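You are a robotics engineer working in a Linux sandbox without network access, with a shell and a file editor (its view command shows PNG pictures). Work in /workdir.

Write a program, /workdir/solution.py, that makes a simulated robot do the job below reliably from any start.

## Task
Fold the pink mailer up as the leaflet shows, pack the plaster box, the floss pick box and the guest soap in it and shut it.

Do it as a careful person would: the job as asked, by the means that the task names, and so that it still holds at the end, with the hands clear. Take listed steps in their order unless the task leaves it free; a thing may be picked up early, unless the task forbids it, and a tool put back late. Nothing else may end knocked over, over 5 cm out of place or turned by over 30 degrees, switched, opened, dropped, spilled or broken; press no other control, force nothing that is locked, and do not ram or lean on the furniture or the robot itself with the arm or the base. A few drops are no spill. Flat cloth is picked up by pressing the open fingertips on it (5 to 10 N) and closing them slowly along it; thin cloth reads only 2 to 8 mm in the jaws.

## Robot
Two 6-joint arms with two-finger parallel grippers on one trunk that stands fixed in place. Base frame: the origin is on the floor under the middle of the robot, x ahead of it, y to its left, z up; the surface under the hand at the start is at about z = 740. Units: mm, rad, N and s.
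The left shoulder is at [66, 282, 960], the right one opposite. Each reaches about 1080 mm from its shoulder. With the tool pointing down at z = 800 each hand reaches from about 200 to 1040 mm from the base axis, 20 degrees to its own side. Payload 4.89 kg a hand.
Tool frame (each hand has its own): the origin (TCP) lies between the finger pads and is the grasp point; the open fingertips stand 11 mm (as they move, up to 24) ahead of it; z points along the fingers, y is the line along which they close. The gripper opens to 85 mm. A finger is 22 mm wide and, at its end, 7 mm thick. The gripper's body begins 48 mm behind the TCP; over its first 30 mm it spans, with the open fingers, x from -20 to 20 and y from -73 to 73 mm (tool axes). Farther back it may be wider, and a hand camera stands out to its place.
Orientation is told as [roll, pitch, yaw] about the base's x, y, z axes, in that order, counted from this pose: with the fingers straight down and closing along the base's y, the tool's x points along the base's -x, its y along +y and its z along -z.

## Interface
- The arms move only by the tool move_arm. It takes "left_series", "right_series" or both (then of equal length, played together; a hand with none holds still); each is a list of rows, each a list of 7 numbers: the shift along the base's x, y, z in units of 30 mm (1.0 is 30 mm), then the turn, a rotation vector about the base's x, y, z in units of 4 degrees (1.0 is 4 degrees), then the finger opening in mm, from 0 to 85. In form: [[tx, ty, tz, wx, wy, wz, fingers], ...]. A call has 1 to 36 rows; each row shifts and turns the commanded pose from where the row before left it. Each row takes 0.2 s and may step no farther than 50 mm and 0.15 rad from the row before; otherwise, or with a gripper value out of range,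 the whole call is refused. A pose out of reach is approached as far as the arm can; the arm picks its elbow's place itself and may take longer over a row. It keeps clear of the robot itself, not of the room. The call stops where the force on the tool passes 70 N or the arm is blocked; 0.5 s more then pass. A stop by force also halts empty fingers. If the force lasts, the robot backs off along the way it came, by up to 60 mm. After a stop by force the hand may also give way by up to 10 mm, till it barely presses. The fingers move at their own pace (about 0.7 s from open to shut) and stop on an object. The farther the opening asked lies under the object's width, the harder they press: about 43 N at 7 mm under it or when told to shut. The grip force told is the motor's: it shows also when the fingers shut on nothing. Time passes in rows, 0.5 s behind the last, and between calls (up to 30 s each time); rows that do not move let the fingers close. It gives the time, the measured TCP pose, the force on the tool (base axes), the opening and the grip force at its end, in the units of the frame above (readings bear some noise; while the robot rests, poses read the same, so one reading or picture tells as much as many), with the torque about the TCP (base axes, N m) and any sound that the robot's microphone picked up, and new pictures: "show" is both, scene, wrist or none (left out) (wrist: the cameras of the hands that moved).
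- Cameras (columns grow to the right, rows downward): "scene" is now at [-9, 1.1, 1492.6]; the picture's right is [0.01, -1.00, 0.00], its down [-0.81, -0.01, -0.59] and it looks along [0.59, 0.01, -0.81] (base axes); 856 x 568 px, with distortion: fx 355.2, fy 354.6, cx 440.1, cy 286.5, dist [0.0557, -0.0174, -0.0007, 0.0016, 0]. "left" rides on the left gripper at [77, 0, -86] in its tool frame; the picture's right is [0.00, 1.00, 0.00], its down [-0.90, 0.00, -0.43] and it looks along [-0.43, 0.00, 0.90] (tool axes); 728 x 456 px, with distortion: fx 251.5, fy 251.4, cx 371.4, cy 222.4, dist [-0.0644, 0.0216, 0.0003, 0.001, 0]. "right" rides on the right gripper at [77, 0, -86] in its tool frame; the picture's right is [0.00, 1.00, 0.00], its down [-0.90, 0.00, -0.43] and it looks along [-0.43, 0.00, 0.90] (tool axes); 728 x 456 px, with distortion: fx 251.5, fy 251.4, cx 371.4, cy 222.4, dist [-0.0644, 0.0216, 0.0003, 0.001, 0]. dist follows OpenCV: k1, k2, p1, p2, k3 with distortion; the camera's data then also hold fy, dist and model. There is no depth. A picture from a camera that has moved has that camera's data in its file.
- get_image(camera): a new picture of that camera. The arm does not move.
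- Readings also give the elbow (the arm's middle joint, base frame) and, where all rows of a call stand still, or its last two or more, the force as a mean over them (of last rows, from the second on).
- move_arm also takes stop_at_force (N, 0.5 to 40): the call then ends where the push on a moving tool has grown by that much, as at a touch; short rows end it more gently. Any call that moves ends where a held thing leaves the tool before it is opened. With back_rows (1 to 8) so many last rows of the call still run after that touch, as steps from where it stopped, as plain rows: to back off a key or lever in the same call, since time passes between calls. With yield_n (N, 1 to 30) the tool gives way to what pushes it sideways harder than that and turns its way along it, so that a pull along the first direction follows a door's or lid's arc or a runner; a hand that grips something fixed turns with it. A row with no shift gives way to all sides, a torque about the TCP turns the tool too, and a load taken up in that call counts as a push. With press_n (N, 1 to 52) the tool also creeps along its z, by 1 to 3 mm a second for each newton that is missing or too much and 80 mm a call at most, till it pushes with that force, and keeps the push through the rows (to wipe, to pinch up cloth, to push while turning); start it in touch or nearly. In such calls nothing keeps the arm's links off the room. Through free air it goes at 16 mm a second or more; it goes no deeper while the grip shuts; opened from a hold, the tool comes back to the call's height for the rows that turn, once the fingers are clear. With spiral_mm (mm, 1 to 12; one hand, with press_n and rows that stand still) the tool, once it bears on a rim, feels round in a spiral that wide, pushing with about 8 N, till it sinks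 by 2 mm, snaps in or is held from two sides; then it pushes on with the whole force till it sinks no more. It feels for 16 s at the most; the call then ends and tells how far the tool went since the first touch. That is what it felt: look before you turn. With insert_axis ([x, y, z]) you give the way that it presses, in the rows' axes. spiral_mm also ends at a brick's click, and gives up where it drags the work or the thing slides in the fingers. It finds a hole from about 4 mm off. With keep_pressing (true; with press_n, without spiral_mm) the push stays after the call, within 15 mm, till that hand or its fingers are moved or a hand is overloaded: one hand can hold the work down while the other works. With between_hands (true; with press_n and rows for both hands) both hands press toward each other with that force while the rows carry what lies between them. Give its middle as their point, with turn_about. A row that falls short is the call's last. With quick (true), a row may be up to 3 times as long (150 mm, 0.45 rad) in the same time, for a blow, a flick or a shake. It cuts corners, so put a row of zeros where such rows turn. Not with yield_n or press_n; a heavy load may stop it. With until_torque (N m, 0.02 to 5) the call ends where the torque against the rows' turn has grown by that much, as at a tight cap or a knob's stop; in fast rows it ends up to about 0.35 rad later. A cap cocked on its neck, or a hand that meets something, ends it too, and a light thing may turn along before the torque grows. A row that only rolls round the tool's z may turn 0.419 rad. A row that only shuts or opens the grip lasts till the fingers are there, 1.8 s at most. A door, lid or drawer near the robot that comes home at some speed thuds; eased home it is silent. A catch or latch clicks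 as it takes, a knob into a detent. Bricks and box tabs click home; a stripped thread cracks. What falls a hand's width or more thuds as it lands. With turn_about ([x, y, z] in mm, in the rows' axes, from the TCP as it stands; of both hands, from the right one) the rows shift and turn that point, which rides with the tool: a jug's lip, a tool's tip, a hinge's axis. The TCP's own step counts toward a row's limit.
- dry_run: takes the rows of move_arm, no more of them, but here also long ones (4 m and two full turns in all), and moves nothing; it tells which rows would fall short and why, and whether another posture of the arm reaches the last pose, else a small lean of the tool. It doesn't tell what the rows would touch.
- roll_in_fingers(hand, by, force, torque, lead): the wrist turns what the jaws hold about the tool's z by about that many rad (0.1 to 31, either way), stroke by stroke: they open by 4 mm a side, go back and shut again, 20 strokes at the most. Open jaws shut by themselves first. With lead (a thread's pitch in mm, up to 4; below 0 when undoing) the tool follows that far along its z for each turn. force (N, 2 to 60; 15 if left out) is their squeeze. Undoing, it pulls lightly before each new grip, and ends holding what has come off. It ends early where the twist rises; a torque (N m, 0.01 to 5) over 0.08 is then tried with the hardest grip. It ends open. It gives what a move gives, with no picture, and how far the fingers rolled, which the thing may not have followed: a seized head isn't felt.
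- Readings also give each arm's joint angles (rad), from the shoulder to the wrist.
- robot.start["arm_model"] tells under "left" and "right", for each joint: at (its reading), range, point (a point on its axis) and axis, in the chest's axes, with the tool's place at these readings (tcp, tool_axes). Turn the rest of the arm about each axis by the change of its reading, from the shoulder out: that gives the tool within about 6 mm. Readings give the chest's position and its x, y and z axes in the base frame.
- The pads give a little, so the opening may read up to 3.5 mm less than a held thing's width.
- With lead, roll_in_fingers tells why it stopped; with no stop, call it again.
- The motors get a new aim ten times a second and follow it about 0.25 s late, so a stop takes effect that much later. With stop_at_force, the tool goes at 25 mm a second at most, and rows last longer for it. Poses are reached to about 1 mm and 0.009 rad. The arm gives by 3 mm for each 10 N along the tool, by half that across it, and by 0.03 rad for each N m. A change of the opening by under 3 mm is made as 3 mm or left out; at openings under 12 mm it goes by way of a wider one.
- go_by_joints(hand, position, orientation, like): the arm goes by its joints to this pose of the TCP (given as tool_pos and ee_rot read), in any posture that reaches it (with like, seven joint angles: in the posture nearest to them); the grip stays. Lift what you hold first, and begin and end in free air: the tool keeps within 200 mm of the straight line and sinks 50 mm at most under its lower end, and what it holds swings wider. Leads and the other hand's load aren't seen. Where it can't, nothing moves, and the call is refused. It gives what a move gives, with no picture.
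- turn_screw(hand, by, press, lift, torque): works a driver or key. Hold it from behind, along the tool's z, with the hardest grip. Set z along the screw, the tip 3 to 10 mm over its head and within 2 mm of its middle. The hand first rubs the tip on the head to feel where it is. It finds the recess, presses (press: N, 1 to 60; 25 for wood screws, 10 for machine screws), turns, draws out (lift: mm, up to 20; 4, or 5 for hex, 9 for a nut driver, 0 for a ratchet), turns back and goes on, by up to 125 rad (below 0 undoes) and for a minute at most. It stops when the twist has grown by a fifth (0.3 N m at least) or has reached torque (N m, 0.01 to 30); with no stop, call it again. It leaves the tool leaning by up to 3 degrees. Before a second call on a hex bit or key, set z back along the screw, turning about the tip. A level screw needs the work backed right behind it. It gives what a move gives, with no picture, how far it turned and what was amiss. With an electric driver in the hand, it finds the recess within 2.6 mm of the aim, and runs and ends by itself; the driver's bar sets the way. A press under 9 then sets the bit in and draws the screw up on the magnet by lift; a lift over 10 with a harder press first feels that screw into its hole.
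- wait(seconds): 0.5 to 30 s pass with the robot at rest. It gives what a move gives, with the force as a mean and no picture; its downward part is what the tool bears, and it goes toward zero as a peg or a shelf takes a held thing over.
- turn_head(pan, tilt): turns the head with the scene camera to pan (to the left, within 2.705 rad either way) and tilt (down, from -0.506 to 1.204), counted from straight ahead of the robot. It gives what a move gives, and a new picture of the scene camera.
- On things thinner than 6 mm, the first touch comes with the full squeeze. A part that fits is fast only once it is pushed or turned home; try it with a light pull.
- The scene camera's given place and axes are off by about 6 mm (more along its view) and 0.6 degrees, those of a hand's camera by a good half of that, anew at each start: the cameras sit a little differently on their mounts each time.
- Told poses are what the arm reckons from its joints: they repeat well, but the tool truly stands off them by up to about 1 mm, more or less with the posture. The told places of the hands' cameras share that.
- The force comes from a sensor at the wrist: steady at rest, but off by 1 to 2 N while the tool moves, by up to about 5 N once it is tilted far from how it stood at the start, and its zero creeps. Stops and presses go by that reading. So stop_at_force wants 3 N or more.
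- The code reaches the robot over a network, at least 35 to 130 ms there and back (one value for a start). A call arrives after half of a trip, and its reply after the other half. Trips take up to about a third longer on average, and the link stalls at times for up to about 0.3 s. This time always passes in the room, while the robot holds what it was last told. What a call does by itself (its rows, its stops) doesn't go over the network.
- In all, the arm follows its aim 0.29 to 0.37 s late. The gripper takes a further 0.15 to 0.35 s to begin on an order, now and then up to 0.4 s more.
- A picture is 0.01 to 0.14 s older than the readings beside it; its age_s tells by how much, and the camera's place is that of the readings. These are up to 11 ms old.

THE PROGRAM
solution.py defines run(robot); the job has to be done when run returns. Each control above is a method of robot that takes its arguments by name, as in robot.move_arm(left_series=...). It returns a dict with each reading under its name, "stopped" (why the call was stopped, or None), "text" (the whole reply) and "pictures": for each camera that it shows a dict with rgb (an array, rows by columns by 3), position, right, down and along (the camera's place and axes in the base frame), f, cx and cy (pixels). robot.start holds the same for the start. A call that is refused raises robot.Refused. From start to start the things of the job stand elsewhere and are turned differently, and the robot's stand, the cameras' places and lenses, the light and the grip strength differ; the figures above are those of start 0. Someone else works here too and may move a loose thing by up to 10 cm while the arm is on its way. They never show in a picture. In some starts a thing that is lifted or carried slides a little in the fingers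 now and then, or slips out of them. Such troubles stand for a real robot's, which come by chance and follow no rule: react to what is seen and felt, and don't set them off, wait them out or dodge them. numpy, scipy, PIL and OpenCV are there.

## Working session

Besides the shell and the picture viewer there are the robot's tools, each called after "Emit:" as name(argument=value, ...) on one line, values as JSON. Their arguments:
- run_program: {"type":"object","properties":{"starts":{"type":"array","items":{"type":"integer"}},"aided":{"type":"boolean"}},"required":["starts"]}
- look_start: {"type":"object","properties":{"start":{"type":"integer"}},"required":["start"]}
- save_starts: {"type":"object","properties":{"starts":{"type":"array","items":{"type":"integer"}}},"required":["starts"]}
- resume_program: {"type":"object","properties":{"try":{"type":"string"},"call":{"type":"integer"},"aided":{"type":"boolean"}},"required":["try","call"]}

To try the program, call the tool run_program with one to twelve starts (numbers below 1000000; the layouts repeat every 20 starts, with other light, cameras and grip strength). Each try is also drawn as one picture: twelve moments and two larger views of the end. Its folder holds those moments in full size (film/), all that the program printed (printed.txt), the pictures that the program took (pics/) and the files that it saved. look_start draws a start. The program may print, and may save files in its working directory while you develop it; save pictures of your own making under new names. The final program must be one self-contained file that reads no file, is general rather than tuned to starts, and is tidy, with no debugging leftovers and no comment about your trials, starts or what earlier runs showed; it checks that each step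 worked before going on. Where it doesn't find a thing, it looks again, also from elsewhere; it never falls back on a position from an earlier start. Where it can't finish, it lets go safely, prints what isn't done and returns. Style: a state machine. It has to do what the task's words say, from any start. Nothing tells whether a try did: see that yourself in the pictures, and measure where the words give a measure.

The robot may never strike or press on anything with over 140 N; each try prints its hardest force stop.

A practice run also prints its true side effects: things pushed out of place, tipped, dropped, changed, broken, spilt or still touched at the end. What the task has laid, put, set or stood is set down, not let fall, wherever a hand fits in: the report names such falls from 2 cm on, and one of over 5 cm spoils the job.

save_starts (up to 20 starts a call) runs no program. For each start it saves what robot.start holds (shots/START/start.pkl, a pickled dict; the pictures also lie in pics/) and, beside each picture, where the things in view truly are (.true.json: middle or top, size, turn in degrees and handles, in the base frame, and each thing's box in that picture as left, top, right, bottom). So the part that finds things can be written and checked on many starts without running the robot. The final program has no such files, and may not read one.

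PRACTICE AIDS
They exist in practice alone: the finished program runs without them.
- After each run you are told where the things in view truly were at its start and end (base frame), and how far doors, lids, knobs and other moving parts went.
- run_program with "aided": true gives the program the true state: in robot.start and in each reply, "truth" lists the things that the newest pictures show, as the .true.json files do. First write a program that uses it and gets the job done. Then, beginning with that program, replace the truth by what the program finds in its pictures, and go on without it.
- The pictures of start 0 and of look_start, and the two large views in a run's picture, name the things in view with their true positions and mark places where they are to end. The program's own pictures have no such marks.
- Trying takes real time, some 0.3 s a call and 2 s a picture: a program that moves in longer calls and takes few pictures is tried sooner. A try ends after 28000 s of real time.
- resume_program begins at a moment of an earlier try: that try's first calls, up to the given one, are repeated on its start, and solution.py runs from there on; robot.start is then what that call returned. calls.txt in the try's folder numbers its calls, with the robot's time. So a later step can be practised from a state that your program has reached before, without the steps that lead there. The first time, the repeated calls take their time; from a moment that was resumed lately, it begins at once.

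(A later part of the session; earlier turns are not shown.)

```bash
cd /workdir && cat src/c_sight.py src/d_room.py
```

```text
# ---------------------------------------------------------------- seeing

MOUNT_DOUBT = {'scene': (5, 5, 8, 0.6, 0.6, 0.6), LEFT: (3, 3, 4, 0.4, 0.4, 0.4), RIGHT: (3, 3, 4, 0.4, 0.4, 0.4)}


def sample(image, pixels):
    """The image's values at these pixels, 0 outside of it."""
    flat = np.asarray(pixels, np.float32).reshape(-1, 2)
    padded = np.pad(flat, ((0, -len(flat) % 1000 if len(flat) else 1000), (0, 0))).reshape(-1, 1000, 2)
    values = cv2.remap(image, padded, None, cv2.INTER_LINEAR).reshape(-1, *image.shape[2:])
    return values[:len(flat)].reshape(*np.shape(pixels)[:-1], *image.shape[2:])


def ramp(values, low, high):
    return np.clip((values - low) / (high - low), 0, 1).astype(np.float32)


class Picture:
    """A picture, its camera, and for each pixel how much it looks like pink card or the table."""

    def __init__(self, camera, data, mount):
        self.camera, self.data, self.mount = camera, data, mount
        self.told_axes = np.array([data['right'], data['down'], data['along']], float).T
        colour = cv2.GaussianBlur(np.asarray(data['rgb'], np.float32), (0, 0), 0.7) + 4
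        red, green, blue = cv2.split(np.log(colour))
        self.rosy, self.yellowish, self.light = red + blue - 2 * green, green - blue, green
        self.pink = self.table = self.wood = None

    def place(self):
        """The camera's position and axes, corrected for how it sits on its mount."""
        mount = self.mount[self.camera]
        tilt = Rotation.from_rotvec(np.radians(mount[3:])).as_matrix()
        return self.data['position'] + self.told_axes @ mount[:3], self.told_axes @ tilt

    def project(self, points):
        position, axes = self.place()
        local = (points - position) @ axes
        plane = local[..., :2] / np.maximum(local[..., 2:], 1.0)
        plane = plane / np.maximum(np.linalg.norm(plane, axis=-1, keepdims=True) / 2.2, 1)
        x, y = plane[..., 0], plane[..., 1]
        k1, k2, p1, p2, k3 = self.data['dist']
        r2 = x * x + y * y
        scale = 1 + r2 * (k1 + r2 * (k2 + r2 * k3))
        column = (x * scale + 2 * p1 * x * y + p2 * (r2 + 2 * x * x)) * self.data['f'] + self.data['cx']
        row = (y * scale + 2 * p2 * x * y + p1 * (r2 + 2 * y * y)) * self.data['fy'] + self.data['cy']
        return np.stack([column, row], -1)

    def learn_table(self, centre):
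        """Take the table's colour from around this point, and sort the pixels by it."""
        around = centre + np.array([(i, j, 0) for i in range(-160, 300, 8) for j in range(-320, 321, 8)])
        rosy, yellowish, light = (sample(layer, self.project(around))
                                  for layer in (self.rosy, self.yellowish, self.light))
        wood = (light > np.log(70)) & (rosy < 0.08) & (yellowish > 0.05)
        self.wood = ([np.median(layer[wood]) for layer in (rosy, yellowish, light)] if wood.sum() > 30
                     else [-0.1, 0.18, np.log(160)])
        rosy, yellowish, light = self.rosy - self.wood[0], self.yellowish - self.wood[1], self.light - self.wood[2]
        self.pink = ramp(rosy, 0.1, 0.34) * ramp(light, -2.0, -1.6)
        self.table = ramp(rosy, 0.2, 0.1) * ramp(yellowish, -0.13, -0.07) * ramp(light, -1.4, -1.0)
        return self

    def faces(self, frames):
        """The rim of each panel's face that is turned to the camera, in the flat blank's frame."""
        position = self.place()[0]
        return {name: RIMS[name][0] + Z * CARD / 2 * np.sign((position - shift) @ axes[:, 2] - CARD / 2)
                for name, (axes, shift) in frames.items()}

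    def shadow(self, frames):
        """The pixels that the mailer would cover."""
        mask = np.zeros(self.light.shape, np.uint8)
        for name, rim in self.faces(frames).items():
            axes, shift = frames[name]
            cv2.fillPoly(mask, [np.int32(8 * self.project(rim @ axes.T + shift))], 1, shift=3)
        return mask

    def outline(self, frames):
        """Where the mailer would end against its background.

        For each such point: its panel, its place in the flat blank, its pixel, the way out in the
        picture and the pixels to the mm there.
        """
        covered = cv2.morphologyEx(self.shadow(frames), cv2.MORPH_CLOSE, np.ones((3, 3), np.uint8))
        height, width = covered.shape
        position, camera_axes = self.place()
        parts = []
        for number, (name, rim) in enumerate(self.faces(frames).items()):
            axes, shift = frames[name]
            points = rim @ axes.T + shift
            pixels = self.project(points)
            way = self.project(points + RIMS[name][1] @ axes.T) - pixels
            stretch = np.linalg.norm(way, axis=1) + 1e-9
            out = way[:, ::-1] * (1, -1) / stretch[:, None]
            out *= np.sign(((self.project(points + RIMS[name][2] @ axes.T) - pixels) * out).sum(1))[:, None]
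            scale = self.data['f'] / np.maximum((points - position) @ camera_axes[:, 2], 1)
            keep = (pixels > 4).all(1) & (pixels < (width - 5, height - 5)).all(1) & (stretch > 0.25 * scale)
            keep &= (scale < 6) & (sample(covered, pixels + out * (2 + 2 * scale[:, None])) == 0)
            keep &= sample(covered, pixels - 2 * out) == 1
            parts.append((np.full(keep.sum(), number), rim[keep], pixels[keep], out[keep], scale[keep]))
        return [np.concatenate(column) for column in zip(*parts)]

    def find_edges(self, frames, reach):
        """Pair the outline's points with the steps from pink to table within reach (mm) of them."""
        panel, points, pixels, out, scale = self.outline(frames)
        unit = np.maximum(scale, 0.7)[:, None]
        steps = np.arange(-reach - 7, reach + 7.1, 0.5)
        line = pixels[:, None] + (steps * unit)[..., None] * out[:, None]
        pink, table = sample(self.pink, line), sample(self.table, line)
        index = np.arange(14, len(steps) - 14)
        inside = sum(pink[:, index - k] for k in range(1, 7)) / 6
        outside = sum(pink[:, index + k] for k in range(1, 7)) / 6
        beyond = sum(table[:, index + k] for k in range(7, 14)) / 7
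        score = (inside - outside) * (beyond > 0.6)
        best = index[(score - 0.15 * np.abs(steps[index]) / reach).argmax(1)]
        rows = np.arange(len(pixels))
        found = score[rows, best - 14] > 0.55
        window = pink[rows[:, None], best[:, None] + np.arange(-4, 5)]
        level = np.maximum(pink[rows[:, None], best[:, None] - np.arange(3, 7)].max(1), 0.5)
        offset = (steps[best] + 0.5 * (np.minimum(window / level[:, None], 1).sum(1) - 4.5)) * unit[:, 0]
        target = pixels + offset[:, None] * out
        return panel[found], points[found], target[found], out[found], scale[found]

    def votes(self, frames):
        """How many points of the outline are seen to be right, and how many to be wrong."""
        _, _, pixels, out, scale = self.outline(frames)
        pink_in, table_in = (sample(layer, pixels - out * (1.5 + 2 * scale[:, None]))
                             for layer in (self.pink, self.table))
        pink_out, table_out = (sample(layer, pixels + out * (1.5 + 4 * scale[:, None]))
                               for layer in (self.pink, self.table))
        return vec((pink_in * table_out).sum(), (table_in + pink_in * pink_out).sum())

    def misfit(self, frames):
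        """The pixels that tell against this shape less those that tell for it."""
        covered = self.shadow(frames) > 0
        return self.table[covered].sum() - self.pink[covered].sum()

    def coloured(self, colour):
        """How much each pixel has this colour."""
        warm = self.yellowish - self.wood[1]
        cool = self.wood[0] - self.rosy - warm
        lit = ramp(self.light - self.wood[2], -1.9, -1.5)
        return lit * {'blue': ramp(cool, 0.2, 0.35) * ramp(warm, -0.22, -0.32),
                      'green': ramp(cool, 0.22, 0.38) * ramp(warm, -0.2, -0.1),
                      'yellow': ramp(cool, -0.14, -0.07) * ramp(warm, 0.33, 0.48)}[colour]

    def unlike(self, points):
        """How much each pixel differs from the colour at these points; shade counts for nothing."""
        pixels = self.project(points)
        seen = sample(self.light, pixels) > self.wood[2] - 1.3
        if not seen.any():
            return np.zeros_like(self.light)
        rosy, yellowish, light = (layer - np.median(sample(layer, pixels)[seen])
                                  for layer in (self.rosy, self.yellowish, self.light))
        return ramp(np.hypot(rosy + yellowish, yellowish) + np.maximum(light - 0.15, 0), 0.12, 0.4)


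def placed(frames, panel, points):
    """Points of the flat blank where their panels now put them."""
    axes, shifts = (np.array(column) for column in zip(*frames.values()))
    return np.einsum('nij,nj->ni', axes[panel], points) + shifts[panel]


def fit_mailer(pictures, state, doubt, reaches=(7, 4, 2.5), calibrate=False):
    """Fit the entries of the state that are in doubt (name: standard deviation) to the pictures.

    With calibrate, the cameras' mounts are fitted too. It gives the new state, what doubt is left,
    and the number of edge points that agree with it.
    """
    names = list(doubt)
    cameras = sorted({picture.camera for picture in pictures}) if calibrate else []
    mount = pictures[0].mount
    prior = np.array([state[name] for name in names] + [0.0] * 6 * len(cameras))
    spread = np.array(list(doubt.values()) + [v for camera in cameras for v in MOUNT_DOUBT[camera]])
    values = np.array([state[name] for name in names] + [v for camera in cameras for v in mount[camera]])

    def frames_of(values):
        for i, camera in enumerate(cameras):
            mount[camera] = values[len(names) + 6 * i:][:6].copy()
        return panel_frames({**state, **dict(zip(names, values))})

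    def errors(values, edges):
        frames = frames_of(values)
        return np.concatenate([
            ((picture.project(placed(frames, panel, points)) - target) * out).sum(1) / np.hypot(0.35, 0.6 * scale)
            for picture, (panel, points, target, out, scale) in zip(pictures, edges)])

    for reach in reaches:
        edges = [picture.find_edges(frames_of(values), reach) for picture in pictures]
        error = errors(values, edges)
        slopes = np.array([errors(values + 0.05 * step, edges) - error for step in np.eye(len(values))]).T / 0.05
        change = np.zeros(len(values))
        for tolerance in np.linspace(reach, 1.2, 8):
            weight = 0.15 / (1 + ((error + slopes @ change) / tolerance) ** 2) ** 2
            normal = slopes.T @ (slopes * weight[:, None]) + np.diag(spread ** -2.0)
            change = np.linalg.solve(normal, (prior - values) / spread ** 2 - slopes.T @ (weight * error))
        values = values + change
    agreeing = int((np.abs(errors(values, edges)) < 2).sum())
    left = np.sqrt(np.diag(np.linalg.inv(normal)))
    return {**state, **dict(zip(names, values))}, dict(zip(names, left)), agreeing


def search_mailer(pictures, state, reach, pitch, yaws):
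    """The place within reach where the mailer's outline best parts pink from table, and its score."""
    offsets = np.arange(-reach, reach + 0.1, pitch)
    shifts = np.array([(i, j, 0) for i in offsets for j in offsets])
    best = (-np.inf, state)
    for yaw in yaws:
        trial = {**state, 'yaw': state['yaw'] + yaw}
        frames, score = panel_frames(trial), np.zeros(len(shifts))
        for picture in pictures:
            panel, points, _, out, scale = (column[::3] for column in picture.outline(frames))
            pixels = picture.project(placed(frames, panel, points) + shifts[:, None])
            margin = out * (1 + 0.8 * pitch * scale[:, None])
            inner, outer = pixels - margin, pixels + margin
            score += (sample(picture.pink, inner) * sample(picture.table, outer)).sum(1)
        shift = shifts[score.argmax()]
        if score.max() > best[0]:
            best = (score.max(), {**trial, 'x': state['x'] + shift[0], 'y': state['y'] + shift[1]})
    return best[1], best[0]


def fit_block(picture, size, foot, reach):
    """Fit a lying block within reach of where its foot's middle is thought to be.

    It gives the foot's middle, the yaw of the long side and how well the outline matches (0 to 1).
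    """
    ring = np.array([turn(Z, angle) @ X * radius for angle in range(0, 360, 6) for radius in (40, 52, 58)])
    thing = picture.unlike(foot + ring)
    corners = np.array([(i / 2, j / 2, k) for i in (-1, 1) for j in (-1, 1) for k in (0, 1)]) * size
    scale = picture.data['f'] / np.linalg.norm(foot - picture.place()[0])
    yaw, match = 0.0, 0.0
    for span, pitch, yaws in ((reach, 4, range(0, 180, 9)), (4, 1.5, range(-6, 7, 3)), (1.5, 0.5, range(-2, 3))):
        offsets = np.arange(-span, span + 0.1, pitch)
        shifts = np.array([(i, j, 0) for i in offsets for j in offsets])
        trials = []
        for trial in yaw + np.array(yaws):
            points = foot + corners @ turn(Z, trial).T
            hull = points[cv2.convexHull(np.float32(picture.project(points)), returnPoints=False)[:, 0]]
            rim = np.concatenate([np.linspace(a, b, int(np.linalg.norm(b - a) / 4) + 2)[1:-1]
                                  for a, b in zip(hull, np.roll(hull, -1, 0))])
            way = np.gradient(np.pad(picture.project(rim), ((1, 1), (0, 0)), 'wrap'), axis=0)[1:-1]
            margin = way[:, ::-1] * (1, -1) / np.linalg.norm(way, axis=1)[:, None] * (0.8 + 0.8 * pitch * scale)
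            pixels = picture.project(rim + shifts[:, None])
            score = (sample(thing, pixels - margin) - sample(thing, pixels + margin)).mean(1)
            trials.append((score.max(), trial, foot + shifts[score.argmax()]))
        score, yaw, foot = max(trials, key=lambda entry: entry[0])
        match = max(match, score)
    return foot, wrapped(yaw, 180), match


def colour_share(picture, colour, size, foot, yaw):
    """How much of a block's top has this colour."""
    top = np.array([(i, j, 1) for i in np.linspace(-0.45, 0.45, 15) for j in np.linspace(-0.42, 0.42, 9)]) * size
    return sample(picture.coloured(colour), picture.project(foot + top @ turn(Z, yaw).T)).mean()


class TopView:
    """A grid on the table, seen from above: rows go along x and columns along y."""
    PITCH, ORIGIN, SHAPE = 4.0, vec(0, -800), (330, 440)

    def __init__(self, picture, height):
        cells = np.moveaxis(np.indices(self.SHAPE), 0, -1) * self.PITCH + self.ORIGIN
        self.picture, self.height = picture, height
        self.pixels = picture.project(np.dstack([cells, np.full(self.SHAPE, height)]))

    def layer(self, image):
        return sample(image, self.pixels)

    def cells(self, points):
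        return (np.asarray(points)[..., :2] - self.ORIGIN) / self.PITCH

    def footprint(self, state):
        mask = np.zeros(self.SHAPE, np.uint8)
        for name, (axes, shift) in panel_frames(state).items():
            cv2.fillPoly(mask, [np.int32(8 * self.cells(RIMS[name][0] @ axes.T + shift)[:, ::-1])], 1, shift=3)
        return mask

    def find_blank(self):
        """The flat blank's state, and how well its shape matches (1 at the best)."""
        pink, half, best = np.pad(self.layer(self.picture.pink), 50), 90, (-1.0, None)
        middle = self.ORIGIN + half * self.PITCH
        for yaw in range(-180, 180, 4):
            mask = self.footprint(flat_state(*middle, 0, yaw))[:2 * half + 1, :2 * half + 1]
            _, match, _, (column, row) = cv2.minMaxLoc(cv2.matchTemplate(pink, np.float32(mask), cv2.TM_CCOEFF))
            if match > best[0]:
                x, y = middle + (vec(row, column) - 50) * self.PITCH
                best = (match, flat_state(x, y, self.height, float(yaw)), mask.size * mask.var())
        return best[1], best[0] / best[2] if best[1] else 0.0

    def find_patch(self, colour):
        """The middle of the best patch of this colour that is about the size of a good, or None."""
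        share = self.layer(self.picture.coloured(colour))
        radius = self.PITCH * np.hypot(*(np.indices((37, 37)) - 18))
        disc, ring = (np.float32(part / part.sum()) for part in (radius < 26, (radius > 58) & (radius < 72)))
        ground = self.layer(np.maximum(self.picture.table, self.picture.pink))
        score = (cv2.filter2D(share, -1, disc) - 2 * cv2.filter2D(share, -1, ring)) * cv2.filter2D(ground, -1, ring)
        cell = np.unravel_index(score.argmax(), self.SHAPE)
        return self.ORIGIN + self.PITCH * vec(*cell) if score[cell] > 0.1 else None

    def bare_table(self, state):
        """The cells of open table that hang together with those under the flat blank."""
        picture = self.picture
        light = cv2.GaussianBlur(self.layer(picture.light), (0, 0), 0.8)
        step = cv2.morphologyEx(light, cv2.MORPH_GRADIENT, np.ones((3, 3), np.uint8))
        bare = (self.layer(picture.table) > 0.5) & (step < 0.2)
        bare &= self.layer(picture.yellowish) < picture.wood[1] + 0.13
        blank = self.footprint(state)
        bare = np.uint8(bare) | cv2.dilate(blank, np.ones((5, 5), np.uint8))
        bare = cv2.morphologyEx(bare, cv2.MORPH_OPEN, np.ones((9, 9), np.uint8))
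        labels = cv2.connectedComponents(bare, connectivity=4)[1]
        return labels == np.bincount(labels[blank > 0]).argmax()


# ---------------------------------------------------------------- room on the table

# What each part of the work needs, with the mailer square to the robot: the corners of the area in
# which the arms reach it, the patches (u from, u to, v from, v to) that must lie on the table, and
# those that must be clear of other things.
CROSS = [(-139, 139, -152, 152), (-62, 62, -260, 260)]
NEEDS = {
    'flap': ([(310, 100), (570, 100), (570, 340), (310, 340)], [(-62, 365, -175, 100)],
             CROSS + [(139, 258, -155, 155), (258, 329, -83, 83), (329, 362, -75, -20)]),
    'front': ([(400, 100), (640, 100), (640, 330), (500, 330), (440, 240), (400, 200)], [(-168, 62, -85, 0)],
              CROSS + [(139, 175, -155, 155)]),
    'fold': ([(435, 180), (540, 180), (555, 240), (545, 285), (515, 325), (485, 325), (460, 260), (435, 215)],
             [(-65, 62, -295, 295)], CROSS + [(-32, 14, -296, 296), (139, 255, -60, 270)])}
HANDIEST = vec(500, 245)


def patch_points(patches):
    return np.array([(u, v) for u0, u1, v0, v1 in patches
                     for u in np.linspace(u0, u1, 2 + (u1 - u0) // 20) for v in np.linspace(v0, v1, 2 + (v1 - v0) // 20)])


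class Room:
    """A map of the table: where its front edge runs and where other things stand."""

    def __init__(self, view, state):
        self.view = view
        bare = view.bare_table(state)
        x, y = np.moveaxis(np.indices(view.SHAPE), 0, -1).transpose(2, 0, 1) * view.PITCH + view.ORIGIN[:, None, None]
        columns = bare.any(0)
        first, across = x[bare.argmax(0), 0][columns], y[0, columns]
        lines = [((np.abs(first - slope * across - start) < 5).sum(), start, slope)
                 for slope in np.arange(-0.3, 0.3, 0.005) for start in (first - slope * across)[::6]]
        _, start, slope = max(lines)
        self.inland = np.float32(x - start - slope * y)
        clear = np.uint8(bare | (self.inland < 24))
        self.clearance = view.PITCH * (cv2.distanceTransform(clear, cv2.DIST_L2, 5)
                                       - cv2.distanceTransform(1 - clear, cv2.DIST_L2, 5))

    def value(self, layer, points):
        return sample(layer, self.view.cells(points)[..., ::-1])

    def margin(self, need, centres):
        """By how much the mailer, with its middle at each of these places, has what is needed."""
        area, on_table, clear = NEEDS[need]
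        reach = [cv2.pointPolygonTest(np.float32(area), tuple(centre), True) for centre in centres]
        return np.min([reach, self.value(self.inland, centres[:, None] + patch_points(on_table)).min(1),
                       self.value(self.clearance, centres[:, None] + patch_points(clear)).min(1)], 0)

    def best_site(self, needs):
        """The best place for the first need, one that also meets the next if there is any."""
        centres = np.array([(x, y) for x in range(310, 641, 5) for y in range(100, 341, 5)], float)
        margin = self.margin(needs[0], centres)
        for need in needs[1:]:
            joint = np.minimum(margin, self.margin(need, centres))
            if joint.max() < 10:
                break
            margin = joint
        return centres[(np.minimum(margin, 22) - 0.03 * np.linalg.norm(centres - HANDIEST, axis=1)).argmax()]

    def route(self, state, site):
        """Poses (x, y, yaw) on a way that slides the mailer to the site, clear of other things."""
        rim = np.concatenate([RIMS[name][0][::3] @ axes.T + shift
                              for name, (axes, shift) in panel_frames({**state, 'x': 0, 'y': 0, 'z': 0, 'yaw': 0}).items()])
        rim = rim[rim[:, 2] < 40] @ (1, 1j, 0)
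        start, goal = vec(state['x'], state['y'], wrapped(state['yaw'])), vec(*site, 0)
        best = (np.inf, None)
        for dx in range(-120, 121, 30):
            for dy in range(-120, 121, 30):
                for share in (0, 0.5, 1):
                    via = vec(*((start + goal)[:2] / 2 + (dx, dy)), share * start[2])
                    poses = np.r_[np.linspace(start, via, 9)[1:], np.linspace(via, goal, 9)[1:]]
                    points = poses[:, :2] @ (1, 1j) + np.exp(1j * np.radians(poses[:, 2])) * rim[:, None]
                    gap = self.value(self.clearance, np.stack([points.real, points.imag], -1)).min(0)
                    gap = np.minimum(gap, self.value(self.inland, poses) - 55)
                    cost = (np.maximum(20 - gap, 0) ** 2).sum() + sum(
                        np.linalg.norm((b - a) * (1, 1, 4)) for a, b in ((start, via), (via, goal)))
                    best = min(best, (cost, [via, goal]), key=lambda entry: entry[0])
        return best[1]
```

```bash
cd /workdir && cat dev/lib4.py
```

```text
import numpy as np, json, time, os
from scipy.spatial.transform import Rotation as Rot
np.set_printoptions(precision=1,suppress=True,linewidth=200)
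R0=np.diag([-1.,1,-1])
X,Y,Z=np.eye(3)
A=lambda *v:np.array(v,float)
sin=lambda d:np.sin(np.radians(d)); cos=lambda d:np.cos(np.radians(d))
def rot(axis,deg):
    a=np.array(axis,float); return Rot.from_rotvec(a/np.linalg.norm(a)*np.radians(deg)).as_matrix()
def ori(yaw=0,lu=0,lv=0):
    l=np.hypot(lu,lv); R=rot(Z,yaw)@R0
    return R if l<1e-6 else rot([-lv,lu,0],l)@R
def tipz(o): return 11+np.sqrt(57.5**2-(37-(85-o)/2)**2)-44
def pose_of(r,h):
    return np.array(r[h+'_tool_pos'],float), Rot.from_euler('xyz',r[h+'_ee_rot']).as_matrix()@R0
LOG=open('log.txt','w'); T0=time.time()
def print(*a):
    LOG.write(' '.join(str(x) for x in a)+'\n'); LOG.flush()
try: START=int(os.getcwd().split('start')[-1].split('_')[0])
except Exception: START=0
SHORT={'front wall':'F','back wall':'B','lid':'lid','tuck flap':'flap'}
H=('left','right')
class Bot:
    def __init__(s,robot):
        s.robot=robot; s.r=robot.start; s.n=0
        s.cmd={h:pose_of(s.r,h) for h in H}
        s.grip={h:float(np.clip(s.r[h+'_opening'],0,85)) for h in H}
        for h in H:
            if s.grip[h]<2: s.grip[h]=0
        s.T={}; s.C=A(0,0,740); s.M=np.eye(3); s.ang={}; s.last={}; s.watch=(); s.holder=None
        s.note(robot.start)
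    def note(s,r):
        s.clicks=getattr(s,'clicks',0)+sum(l.count('click') for l in r.get('text','').split('\n') if l.startswith('heard'))
        for t in r.get('truth',[]):
            n=t['name'].replace('pink mailer ',''); s.T[n]=t
            if 'now' in t: s.ang[SHORT.get(n,''.join(w[0] for w in n.split()))]=t['now']
    def angles(s,tag='',cams=('scene',),frame=False):
        seen={}; m=''
        for cam in cams:
            r=s.robot.get_image(camera=cam); s.note(r); s.n+=1
            for t in r['truth']:
                n=t['name'].replace('pink mailer ','')
                if 'now' in t: seen[SHORT.get(n,''.join(w[0] for w in n.split()))]=t['now']
                if n=='pink mailer': m='M%d,%d,%.0f%s'%(*t['centre'][:2],t['yaw']+90,' tilt%s'%t['tilt'] if t['tilt'] else '')
        print('  #%d t=%.0f'%(s.n,s.r['clock']),tag,m,' '.join('%s=%.0f'%kv for kv in sorted(seen.items()) if abs(kv[1]-s.last.get(kv[0],0))>1.2 or kv[0] in s.watch))
        s.last.update({k:v for k,v in seen.items() if abs(v-s.last.get(k,0))>1.2})
        if frame: s.frame()
    def frame(s):
        m=s.T['pink mailer']; s.C=A(*m['centre'][:2],740); s.M=rot(Z,m['yaw']+90)
    def W(s,p): return s.C+s.M@np.array(p,float)
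    def pose(s,p,R,o=0,y=0,step=None):
        w=(s.W(p-R@A(0,y,tipz(o))),s.M@R,o)
        return w if step is None else w+(step,)
    def tip(s,h):
        p,R=pose_of(s.r,h); return s.M.T@(p+R[:,2]*tipz(np.clip(s.r[h+'_opening'],0,85))-s.C)
    def force(s,h): return s.M.T@np.array(s.r[h+'_force'],float)
    def rows(s,h,way,step=48,rstep=0.148):
        p0,Rr=s.cmd[h]; rows=[]
        for w in way:
            p=p0 if w is None else np.array(w[0],float); w=w or (p,)
            R=Rr if len(w)<2 or w[1] is None else w[1]
            if len(w)>2 and w[2] is not None: s.grip[h]=w[2]
            rv=Rot.from_matrix(R@Rr.T).as_rotvec()
            n=int(max(1,np.ceil(np.linalg.norm(p-p0)/(w[3] if len(w)>3 else step)),np.ceil(np.linalg.norm(rv)/rstep)))
            rows+=[[float(v) for v in list((p-p0)/n/30)+list(np.degrees(rv)/n/4)+[s.grip[h]]]]*n
            p0,Rr=p,R
        s.cmd[h]=(p0,Rr)
        return rows
    def move(s,left=None,right=None,step=48,show=None,tag=None,both=False,**kw):
        st={h:s.cmd[h] for h in H}
        ser={h:s.rows(h,w,step) for h,w in(('left',left),('right',right)) if w}
        n=max(len(v) for v in ser.values())
        for h in ser: ser[h]=ser[h]+[[0]*6+[s.grip[h]]]*(n-len(ser[h]))
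        i=tries=0
        while i<n:
            a={h+'_series':v[i:i+36] for h,v in ser.items()}
            if show and i+36>=n: a['show']=show
            s.r=s.robot.move_arm(**a,**kw); s.note(s.r); s.n+=1
            extra=[l for l in s.r['text'].split('\n')[1:] if l and not l.startswith(('left','right','chest','head','stop','clock'))]
            if extra: print('   !!',s.n,str(extra)[:300])
            why=s.r['stopped']
            hard=why and 'passed its limit' in why
            if hard: print('   HARD',s.n,why[:60])
            if hard and s.holder and s.holder[0] not in ser:
                s.sync(s.holder[0]); s.press(*s.holder)
            if why and ('held thing left' in why or hard) and not kw and tries<3:
                tries+=1
                k=min(n-1,max(0,i+int(why.split('row ')[1].split()[0])-(3 if hard else 1))); print('   (again from row %d of %d)'%(k+1,n))
                for h in ser:
                    p,R=st[h]
                    for row in ser[h][:k+1]: p=p+A(*row[:3])*30; R=Rot.from_rotvec(np.radians(A(*row[3:6])*4)).as_matrix()@R
                    end,g=s.cmd[h],s.grip[h]; s.sync(h); st[h]=s.cmd[h]
                    ser[h]=s.rows(h,[(p,R,ser[h][k][6])])+ser[h][k+1:]; s.cmd[h],s.grip[h]=end,g
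                n=max(len(v) for v in ser.values()); i=0
                for h in ser: ser[h]=ser[h]+[[0]*6+[s.grip[h]]]*(n-len(ser[h]))
                continue
            if why: break
            i+=36
        if s.r['stopped'] or 'press_n' in kw:
            for h in ser: s.cmd[h]=(pose_of(s.r,h)[0],s.cmd[h][1] if 'stop_at_force' in kw or 'press_n' in kw else pose_of(s.r,h)[1])
        bad=s.r['stopped'] and 'as was asked' not in s.r['stopped']
        off=any(np.linalg.norm(s.r[h+'_tool_pos']-s.cmd[h][0])>8 for h in ser) and tag!=''
        if tag or bad or off:
            print(s.n,tag,' | '.join('%s tip%s e%s F%s%s'%(h[0],s.tip(h),s.M.T@(s.r[h+'_tool_pos']-s.cmd[h][0]),s.force(h),' o%.1f'%s.r[h+'_opening'] if s.grip[h] not in(0,85) or 2<s.r[h+'_opening']<83 else '') for h in (H if both else ser)),s.r['stopped'][:120] if bad else 'touch' if s.r['stopped'] else '')
        return s.r
    def go(s,h,*way,**kw): return s.move(**{h:list(way)},**kw)
    def by(s,h,d,o=None,step=48): return (s.cmd[h][0]+s.M@np.array(d,float),None,o,step)
    def rel(s,h,d,**kw): return s.go(h,(s.cmd[h][0]+s.M@np.array(d,float),),**kw)
    def sync(s,h): s.cmd[h]=pose_of(s.r,h)
    def hold_way(s,u,v,R,o=0,high=120):
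        low=11*abs(R[2,0])+(o/2+7)*abs(R[2,1])
        return [s.pose(A(u,v,high),R,o),s.pose(A(u,v,low+16),R,o),s.pose(A(u,v,low+5),R,o)]
    def press(s,h,f,tag=None):
        s.go(h,None,None,None,press_n=f,insert_axis=[0,0,-1],keep_pressing=True,tag=tag); s.holder=(h,f)
    def unhold(s,h,up=40):
        if s.holder and s.holder[0]==h: s.holder=None
        s.rel(h,[0,0,up],tag=''); s.sync(h)
    def lift_way(s,hinge,d,L,R,high=60):
        half=11*abs(R[:,0]@d)+7*abs(R[:,1]@d); p=hinge*[1,1,0]+d*(L+half+6)
        return [s.pose(p+Z*high,R),s.pose(p+Z*14,R),s.pose(p+Z*3,R)]
    def lift(s,h,hinge,d,L,R,push=14,to=52):
        s.rel(h,[0,0,-7],step=0.7,stop_at_force=4)
        s.trace=[]; z0=s.cmd[h][0][2]; f0=s.force(h)@d; dw=s.M@d
        s.go(h,s.by(h,Z*0.7),None,s.by(h,Z*0.7-d*4,step=4),s.by(h,Z*0.5-d*8.5,step=1.5),None,None)
        for k in range(6):
            f=s.force(h)@d-f0; rise=s.r[h+'_tool_pos'][2]-z0
            s.trace.append('%.0f/%.1f'%(f,rise))
            if f>push-2 or rise>2.2: break
            adv=3.5 if f<2.5 else min((push-f)/2.3,4)
            dz=-(rise-0.5)*(1+min(adv*2.3/max(f,3),1)) if rise>0.9 else 0
            s.go(h,s.by(h,-d*adv+Z*dz,step=2),None,None)
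        p=s.cmd[h][0]; pre=(s.r[h+'_tool_pos']-p)@dw; c=p+dw*(pre-L)
        way=[(c+(dw*cos(t)+Z*sin(t))*(L-np.interp(t,[24,50],[pre,min(pre,3.5)])),) for t in np.arange(3,to+1,4)]
        s.go(h,*way,None,tag='arc '+' '.join(s.trace))
        return s.force(h)@d-f0>1.8
    def sweep(s,hinge,d,L,R,th,depth,o=0,step=None):
        e=d*cos(th)+Z*sin(th); n=d*sin(th)-Z*cos(th); f=-R[:,2]
        K=hinge+1.5*n+(L*e-depth*f if f@n<0 else (L-depth)*e)
        y,x=R[:,1]@d,R[:,0]@d
        if abs(y)>abs(x): return s.pose(K,R,o,-np.sign(y)*(o/2+7),step)
        return s.pose(K+np.sign(x)*R[:,0]*11,R,o,0,step)
    def pause(s,t):
        s.r=s.robot.wait(seconds=t); s.n+=1; s.note(s.r)
        if 'heard' in s.r['text']: print('   !!',s.n,[l for l in s.r['text'].split('\n') if 'heard' in l])
    def wrap(s,O,a,n,R,r,eps,t=1.5,omin=0,wide=60,step=None):
        C=r*A(-cos(eps),sin(eps))+t*A(-sin(eps),-cos(eps))
        nB=C[1]-7*np.clip((100-eps)/20,0,1)
        o=max(nB+t,omin)+np.interp(eps,[105,125],[12,0])
        if eps<90: o=max(o,wide)
        o=float(np.clip(o,0,85))
        return s.pose(O+a*(C[0]-11*abs(R[:,0]@a))+n*nB,R,o,np.sign(R[:,1]@n)*o/2,step)
```

```bash
cd /workdir && cat dev/e16.py
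```

```text
L,Rr='left','right'
def lifts(b):
    Rl=ori(0); hF=A(-61.5,-35,1.5); hT=A(258,-35,1.5)
    b.move(right=b.hold_way(30,-45,ori(0,0,-30),high=150),left=[b.pose(A(-156,-35,200),Rl)]+b.lift_way(hF,-X,77.5,Rl))
    b.press(Rr,52)
    for k in range(3):
        if k: b.go(L,*b.lift_way(hF,-X,77.5,Rl,70))
        if b.lift(L,hF,-X,77.5,Rl,18+2*k): break
    b.go(L,b.by(L,[-9,0,0],step=3),b.by(L,[-45,0,0]),b.pose(A(-150,60,110),Rl),b.pose(A(60,130,110),Rl),b.pose(A(300,40,90),Rl))
    b.angles('front lifted',('scene','left'),frame=True)
    for k in range(3):
        b.go(L,*b.lift_way(hT,X,71,Rl,70))
        if b.lift(L,hT,X,71,Rl,13+3*k,60): break
    b.go(L,b.by(L,[6,0,0],step=3),b.by(L,[45,0,0]))
    b.unhold(Rr,50)
    b.go(Rr,*b.hold_way(0,-160,ori(0,0,-42),high=70))
    b.press(Rr,38)
    b.angles('lifted',('scene','left'),frame=True)
def back(b,to,t):
    Rl=ori(0); hB=A(61.5,-60,1.5)
    p1=lambda t:b.sweep(hB,X,np.interp(t,[7,30],[257,260]),Rl,t,np.interp(t,[7,30,150],[26,30,18]))
    b.go(L,b.pose(A(348,-60,50),Rl),b.pose(A(345,-60,6),Rl),*[p1(t) for t in (7,9,12,16,21,27,34,42,50,58,66,74,82,90,98,106,114,122,130,136)],None); b.angles('back 1')
    hB=A(61.5,0,1.5)
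    bk=lambda t:b.sweep(hB,X,62,ori(-90,np.interp(t,[70,130],[45,20])),t,0,step=20)
    b.go(L,*[p1(t) for t in range(126,65,-11)],b.pose(A(230,0,260),Rl),b.pose(A(240,0,200),ori(-90,15)),b.pose(A(200,0,110),ori(-90,40)),*[bk(t) for t in list(range(45,136,10))+list(np.linspace(141,to,6))],None,tag='back 2')
    b.pause(t); b.angles('waited')
    b.go(L,*[bk(t) for t in (150,142,125,105,85,70)],b.pose(A(170,90,130),ori(-90,30)),b.pose(A(130,230,170),ori(-60,10)),b.pose(A(-60,200,150),Rl),b.pose(A(-168,-40,90),Rl))
    b.angles('back rest',('scene','left'),frame=True)
def front(b,to,t):
    Rl=ori(0); hF=A(-61.5,-70,1.5)
    sw=lambda t:b.sweep(hF,-X,77.5,Rl,t,16)
    b.go(L,b.pose(A(-168,-70,50),Rl),b.pose(A(-168,-70,8),Rl),*[sw(t) for t in list(range(16,130,10))+[134]+list(np.linspace(141,to,5))],None,tag='front over')
    b.pause(t); b.angles('waited')
    Rh=ori(90)
    b.go(L,*[sw(t) for t in(147,140,125,105,85,72)],b.pose(A(-105,-50,120),Rl),b.pose(A(-90,130,130),Rl),b.pose(A(-30,250,110),ori(20,0,25)))
    b.unhold(Rr,40)
    b.move(right=[b.pose(A(-20,-200,120),ori(20,0,-30),50),b.pose(A(-75,-160,130),ori(60,0,-10),50),b.pose(A(-66,-60,120),Rh,50)],left=[b.pose(A(60,240,70),ori(60,0,50))]); b.angles('front rest',('scene','right'),frame=True)
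    b.go(Rr,b.pose(A(-65,-60,45),Rh,50),b.pose(A(-61.5,-60,45),Rh,20),b.pose(A(-61.5,-60,45),Rh,0),None,None,None); b.press(Rr,28)
    b.angles('front held',('scene','right'),frame=True)
def ear(b,h,side,sg,to,w=20):
    def at(g,r=42):
        R=rot(Z,side*sg*np.interp(g,[70,150],[0,15]))@ori(90*side,0,57*side)
        e=side*Y*cos(g)-sg*X*sin(g); m=sg*X*cos(g)+side*Y*sin(g)
        return b.pose(A(sg*63.5,side*95,w)+r*e+m*(1.5+7*abs(R[:,1]@m)+11*abs(R[:,0]@m)),R)
    p=at(-32,46)
    b.go(h,(p[0]+b.M@A(0,side*52,14),p[1],0),p,*[at(g) for g in np.linspace(-16,to,13)],None,None,None,tag='ear'); b.angles('ear in',(h,))
    p=at(100)
    b.go(h,at(135),p,(p[0]+b.M@A(0,side*85,20),p[1],0))
    b.angles('ear rest',(h,),frame=True)
def repush(b,to):
    R=ori(90,48,22); at=lambda t:b.sweep(A(61.5,70,1.5),X,56,R,t,0,step=10)
    b.go(L,b.pose(A(100,215,60),ori(90,25,45)),b.pose(A(125,150,62),R),b.pose(A(105,70,56),R),at(76),at(to),None,None,tag='repush'); b.angles('repush',(L,'scene'))
    b.go(L,at(76),b.pose(A(115,80,58),R),b.pose(A(125,160,62),R),b.pose(A(80,225,60),ori(90,20,48))); b.angles('repushed',(L,'scene'))
def side_wall(b,h,side,var):
    R=ori(0); d=side*Y; hI=A(0,side*178.5,1.5); hO=A(-18,side*98.5,1.5); n=h[0]
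    b.go(h,b.pose(A(0,side*250,90),ori(45*side,0,35*side)),*b.lift_way(hI,d,79.5,R,60))
    for k in range(2):
        if k: b.go(h,*b.lift_way(hI,d,79.5,R,70))
        if b.lift(h,hI,d,79.5,R,11+3*k,56): break
    b.angles('side lifted',(h,),frame=True)
    way=[b.by(h,d*4,step=2),b.by(h,d*30),b.pose(A(-9,side*285,45),ori(0,0,20*side)),b.pose(A(-18,side*278,8),ori(0,0,35*side))]
    for t in (9,12,16,21,27,34,42,50,58,66,74,82,88):
        way.append(b.sweep(hO,d,156,ori(0,0,side*max(0,35*(1-(t-9)/60))),t,np.interp(t,[9,16,60,88],[15,24,26,38]),np.interp(t,[50,82],[0,50])))
    b.go(h,*way,tag='side up'); b.angles('side up',(h,'scene'),frame=True)
    O=A(-18,side*95.5,78.5)
    wr=lambda e:b.wrap(O,-Z,-d,R,np.interp(e,[70,180],[38,62]),e,t=4.5,wide=50)
    b.go(h,*[wr(e) for e in range(15,91,12)],*[wr(e) for e in range(96,137,8)],tag='roll 136'); b.angles('roll 136',(h,'scene'))
    b.watch=(n+'iw',n+'wt',n+'ow'); c0=b.clicks
    b.go(h,*[wr(e) for e in range(144,170,8)],b.pose(O-Z*61,R,14),b.pose(O-Z*61,R,0),None,None,None,tag='pinch'); b.angles('pinch',(h,))
    for k in range(3):
        if k: b.go(h,b.by(h,Z*0,40),None,None,b.pose(O-Z*50,R,40),b.pose(O-Z*61,R,30),b.pose(O-Z*61,R,0),None,None,None,tag='pinch')
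        p=b.cmd[h][0].copy(); p[:2]=b.r[h+'_tool_pos'][:2]
        b.go(h,(p,None,(9,9.5,10)[(var+k)%3]),None,None,None,None,tag='loose')
        b.go(h,None,None,None,None,press_n=52,insert_axis=[0,0,-1],keep_pressing=True,tag='palm'); b.angles('palm',(h,))
        for j in range(5):
            if b.clicks>c0: break
            b.pause(1.5)
        b.angles('pressed',(h,'scene'),frame=True)
        if b.clicks>c0: break
    b.watch=()
    return b.clicks>c0
def ridge(b,h,side,f=32):
    R=ori(-90*side,0,25*side); p=A(-18,side*100,80)+6*R[:,0]
    b.go(h,b.pose(p+A(0,side*45,50),R,56),b.pose(p+Z*18,R,56),b.pose(p+Z*5,R,56))
    b.press(h,f,'ridge')
dirn=lambda a:A(-sin(a),0,cos(a)); nrm=lambda a:A(cos(a),0,sin(a))
def flap(b,h,yaw,v,to,hold):
    C=A(61.5,v,198); o=14
    def at(f,o=o,up=0):
        t=np.interp(f,[30,100],[0,25]); R=ori(yaw,-t); ax=dirn(t); back=nrm(t)
        T=C+71*dirn(f)+1.5*nrm(f)
        hh=14/np.tan(np.radians(f-t)) if f-t<90 else 21/np.tan(np.radians(f-t))
        return b.pose(T+back*5-ax*(hh-up),R,o,0,25)
    b.go(h,at(30,50,60),at(30,50,2),at(30),None,None,*[at(f) for f in range(38,95,8)],tag='flap 94'); b.angles('flap 94',(h,'scene'))
    b.go(h,*[at(f) for f in np.linspace(102,to,5)],None,tag='flap over'); b.angles('flap over',(h,'scene'))
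    if hold: b.pause(hold)
    b.go(h,*[at(f) for f in (110,90,70)],at(60,14,40)); b.angles('flap rest',(h,'scene'),frame=True)
def wing(b,h,side,to):
    Re=ori(90*side,0,72*side); O=A(61.5,side*87,122)
    wr=lambda e,r=48,**k:b.wrap(O,-side*Y,-X,Re,r,e,omin=8,**k)
    p=wr(-25,50)
    b.go(h,b.pose(A(60,side*215,230),ori(90*side,0,35*side),60),(p[0]+b.M@A(0,side*60,15),p[1],p[2]),p,*[wr(e) for e in range(-12,80,13)],tag='wing 79'); b.angles('wing 79',(h,'scene'))
    b.go(h,*[wr(e) for e in np.linspace(92,to,7)],None,tag='wing in'); b.angles('wing in',(h,'scene'))
    p=wr(95,42)
    b.go(h,wr(140),wr(115,45),p,(p[0]+b.M@A(0,side*85,30),p[1],p[2]))
    b.angles('wing rest',(h,'scene'),frame=True)
def straddle(b,yaw,v,lam,phi,d=47,wide=None,up=0):
    t=np.interp(lam,[0,55],[0,20]); R=ori(yaw,-t); back=nrm(t); HL=A(61.5,v,78.5)
    B=HL+119.5*dirn(lam)+d*dirn(lam+phi)+1.5*nrm(lam+phi)
    o=((HL+1.5*nrm(lam)-B)@nrm(lam))/(back@nrm(lam)); Apt=B+back*o
    if wide: return b.pose(Apt-back*wide/2,R,wide,0,20)
    if lam+phi-t<90: B=B+back*7*(90-lam-phi+t)/30
    o+=np.interp(phi,[85,105],[10,0])
    return b.pose(B+back*o/2+dirn(t)*up,R,float(o),0,20)
def close(b,h,yaw,v,phi):
    st=lambda l,f,**k:straddle(b,yaw,v,l,f,**k)
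    b.go(h,b.pose(A(0,v+150*np.sign(yaw),300),ori(yaw),60),st(0,62,up=50,d=52),*[st(0,f,d=np.interp(f,[70,110],[52,47])) for f in (62,72,82,92,102,phi)],None,tag='straddle'); b.angles('straddle',(h,'scene'))
    b.go(h,*[st(l,phi) for l in range(6,49,6)],None,tag='lid 48'); b.angles('lid 48',(h,'scene'))
    b.go(h,*[st(l,phi) for l in (52,56,60,63)],None,tag='lid 63'); b.angles('lid 63',(h,'scene'))
    R=ori(yaw,-20); HL=A(61.5,v,78.5)
    push=lambda l,a:b.pose(HL+a*dirn(l)+1.5*nrm(l)-nrm(20)*42.5,R,85,0,12)
    b.go(h,st(63,phi,wide=85),None,None,*[push(l,np.interp(l,[63,85],[76,100])) for l in (67,72,77,82,86,89)],None,tag='lid 89'); b.angles('lid 89',(h,'scene'))
    b.go(h,b.by(h,-Z*8,step=2),None,None,None,tag='home'); b.angles('home',(h,'scene'))
    b.go(h,b.by(h,Z*20,step=8),b.by(h,Z*60)); b.angles('let go',(h,'scene'))
def run(robot):
    b=Bot(robot); b.frame(); var=START//20%6
    lifts(b); back(b,(158,163,168)[var%3],7); front(b,(152,155,158)[var%3],4)
    to=162
    ear(b,L,1,1,to)
    if var!=2: repush(b,(93,96)[var//3])
    ear(b,L,1,-1,to)
    if not side_wall(b,L,1,var): return
    b.go(L,b.by(L,Z*0,0),None,None,None,press_n=25,insert_axis=[0,0,-1],keep_pressing=True,tag='hold'); b.holder=(L,25)
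    b.go(Rr,b.by(Rr,Z*0,30),None,None,b.by(Rr,Z*75),tag=''); b.sync(Rr)
    b.go(Rr,b.pose(A(-70,-150,140),ori(60,0,-10),30),b.pose(A(-20,-240,110),ori(0,0,-30)),b.pose(A(60,-240,70),ori(-60,0,-50))); b.angles('right',('right','scene'),frame=True)
    ear(b,Rr,-1,1,to); ear(b,Rr,-1,-1,to)
    if not side_wall(b,Rr,-1,var): return
    b.holder=None
    b.move(**{h:[b.by(h,Z*0,45),None,None,b.by(h,Z*100)] for h in H},tag=''); b.sync(L); b.sync(Rr)
    b.move(left=[b.pose(A(-25,110,130),ori(0),45),b.pose(A(-30,190,150),ori(-20,0,15),45)],right=[b.pose(A(-40,-170,200),ori(0),45),b.pose(A(-30,-140,300),ori(-40),45)]); b.angles('boxed',(Rr,'scene'),frame=True)
    ridge(b,L,1); b.angles('ridge',(Rr,'scene'),frame=True)
    flap(b,Rr,-90,-30,(130,140)[var%2],(0,0,2)[var%3])
    wing(b,Rr,-1,(170,175,178)[var%3])
    b.go(Rr,b.pose(A(-30,-220,150),ori(0,0,-30),56)); ridge(b,Rr,-1); b.unhold(L,40)
    b.go(L,b.pose(A(-30,220,150),ori(0,0,30),60),b.pose(A(-20,230,160),ori(90,0,30),60)); b.angles('swap',(L,'scene'),frame=True)
    wing(b,L,1,(170,175,178)[var%3])
    close(b,L,90,15,(113,116)[var//3])
    b.unhold(Rr,40); b.pause(3); b.angles('end',(L,'scene'))
```

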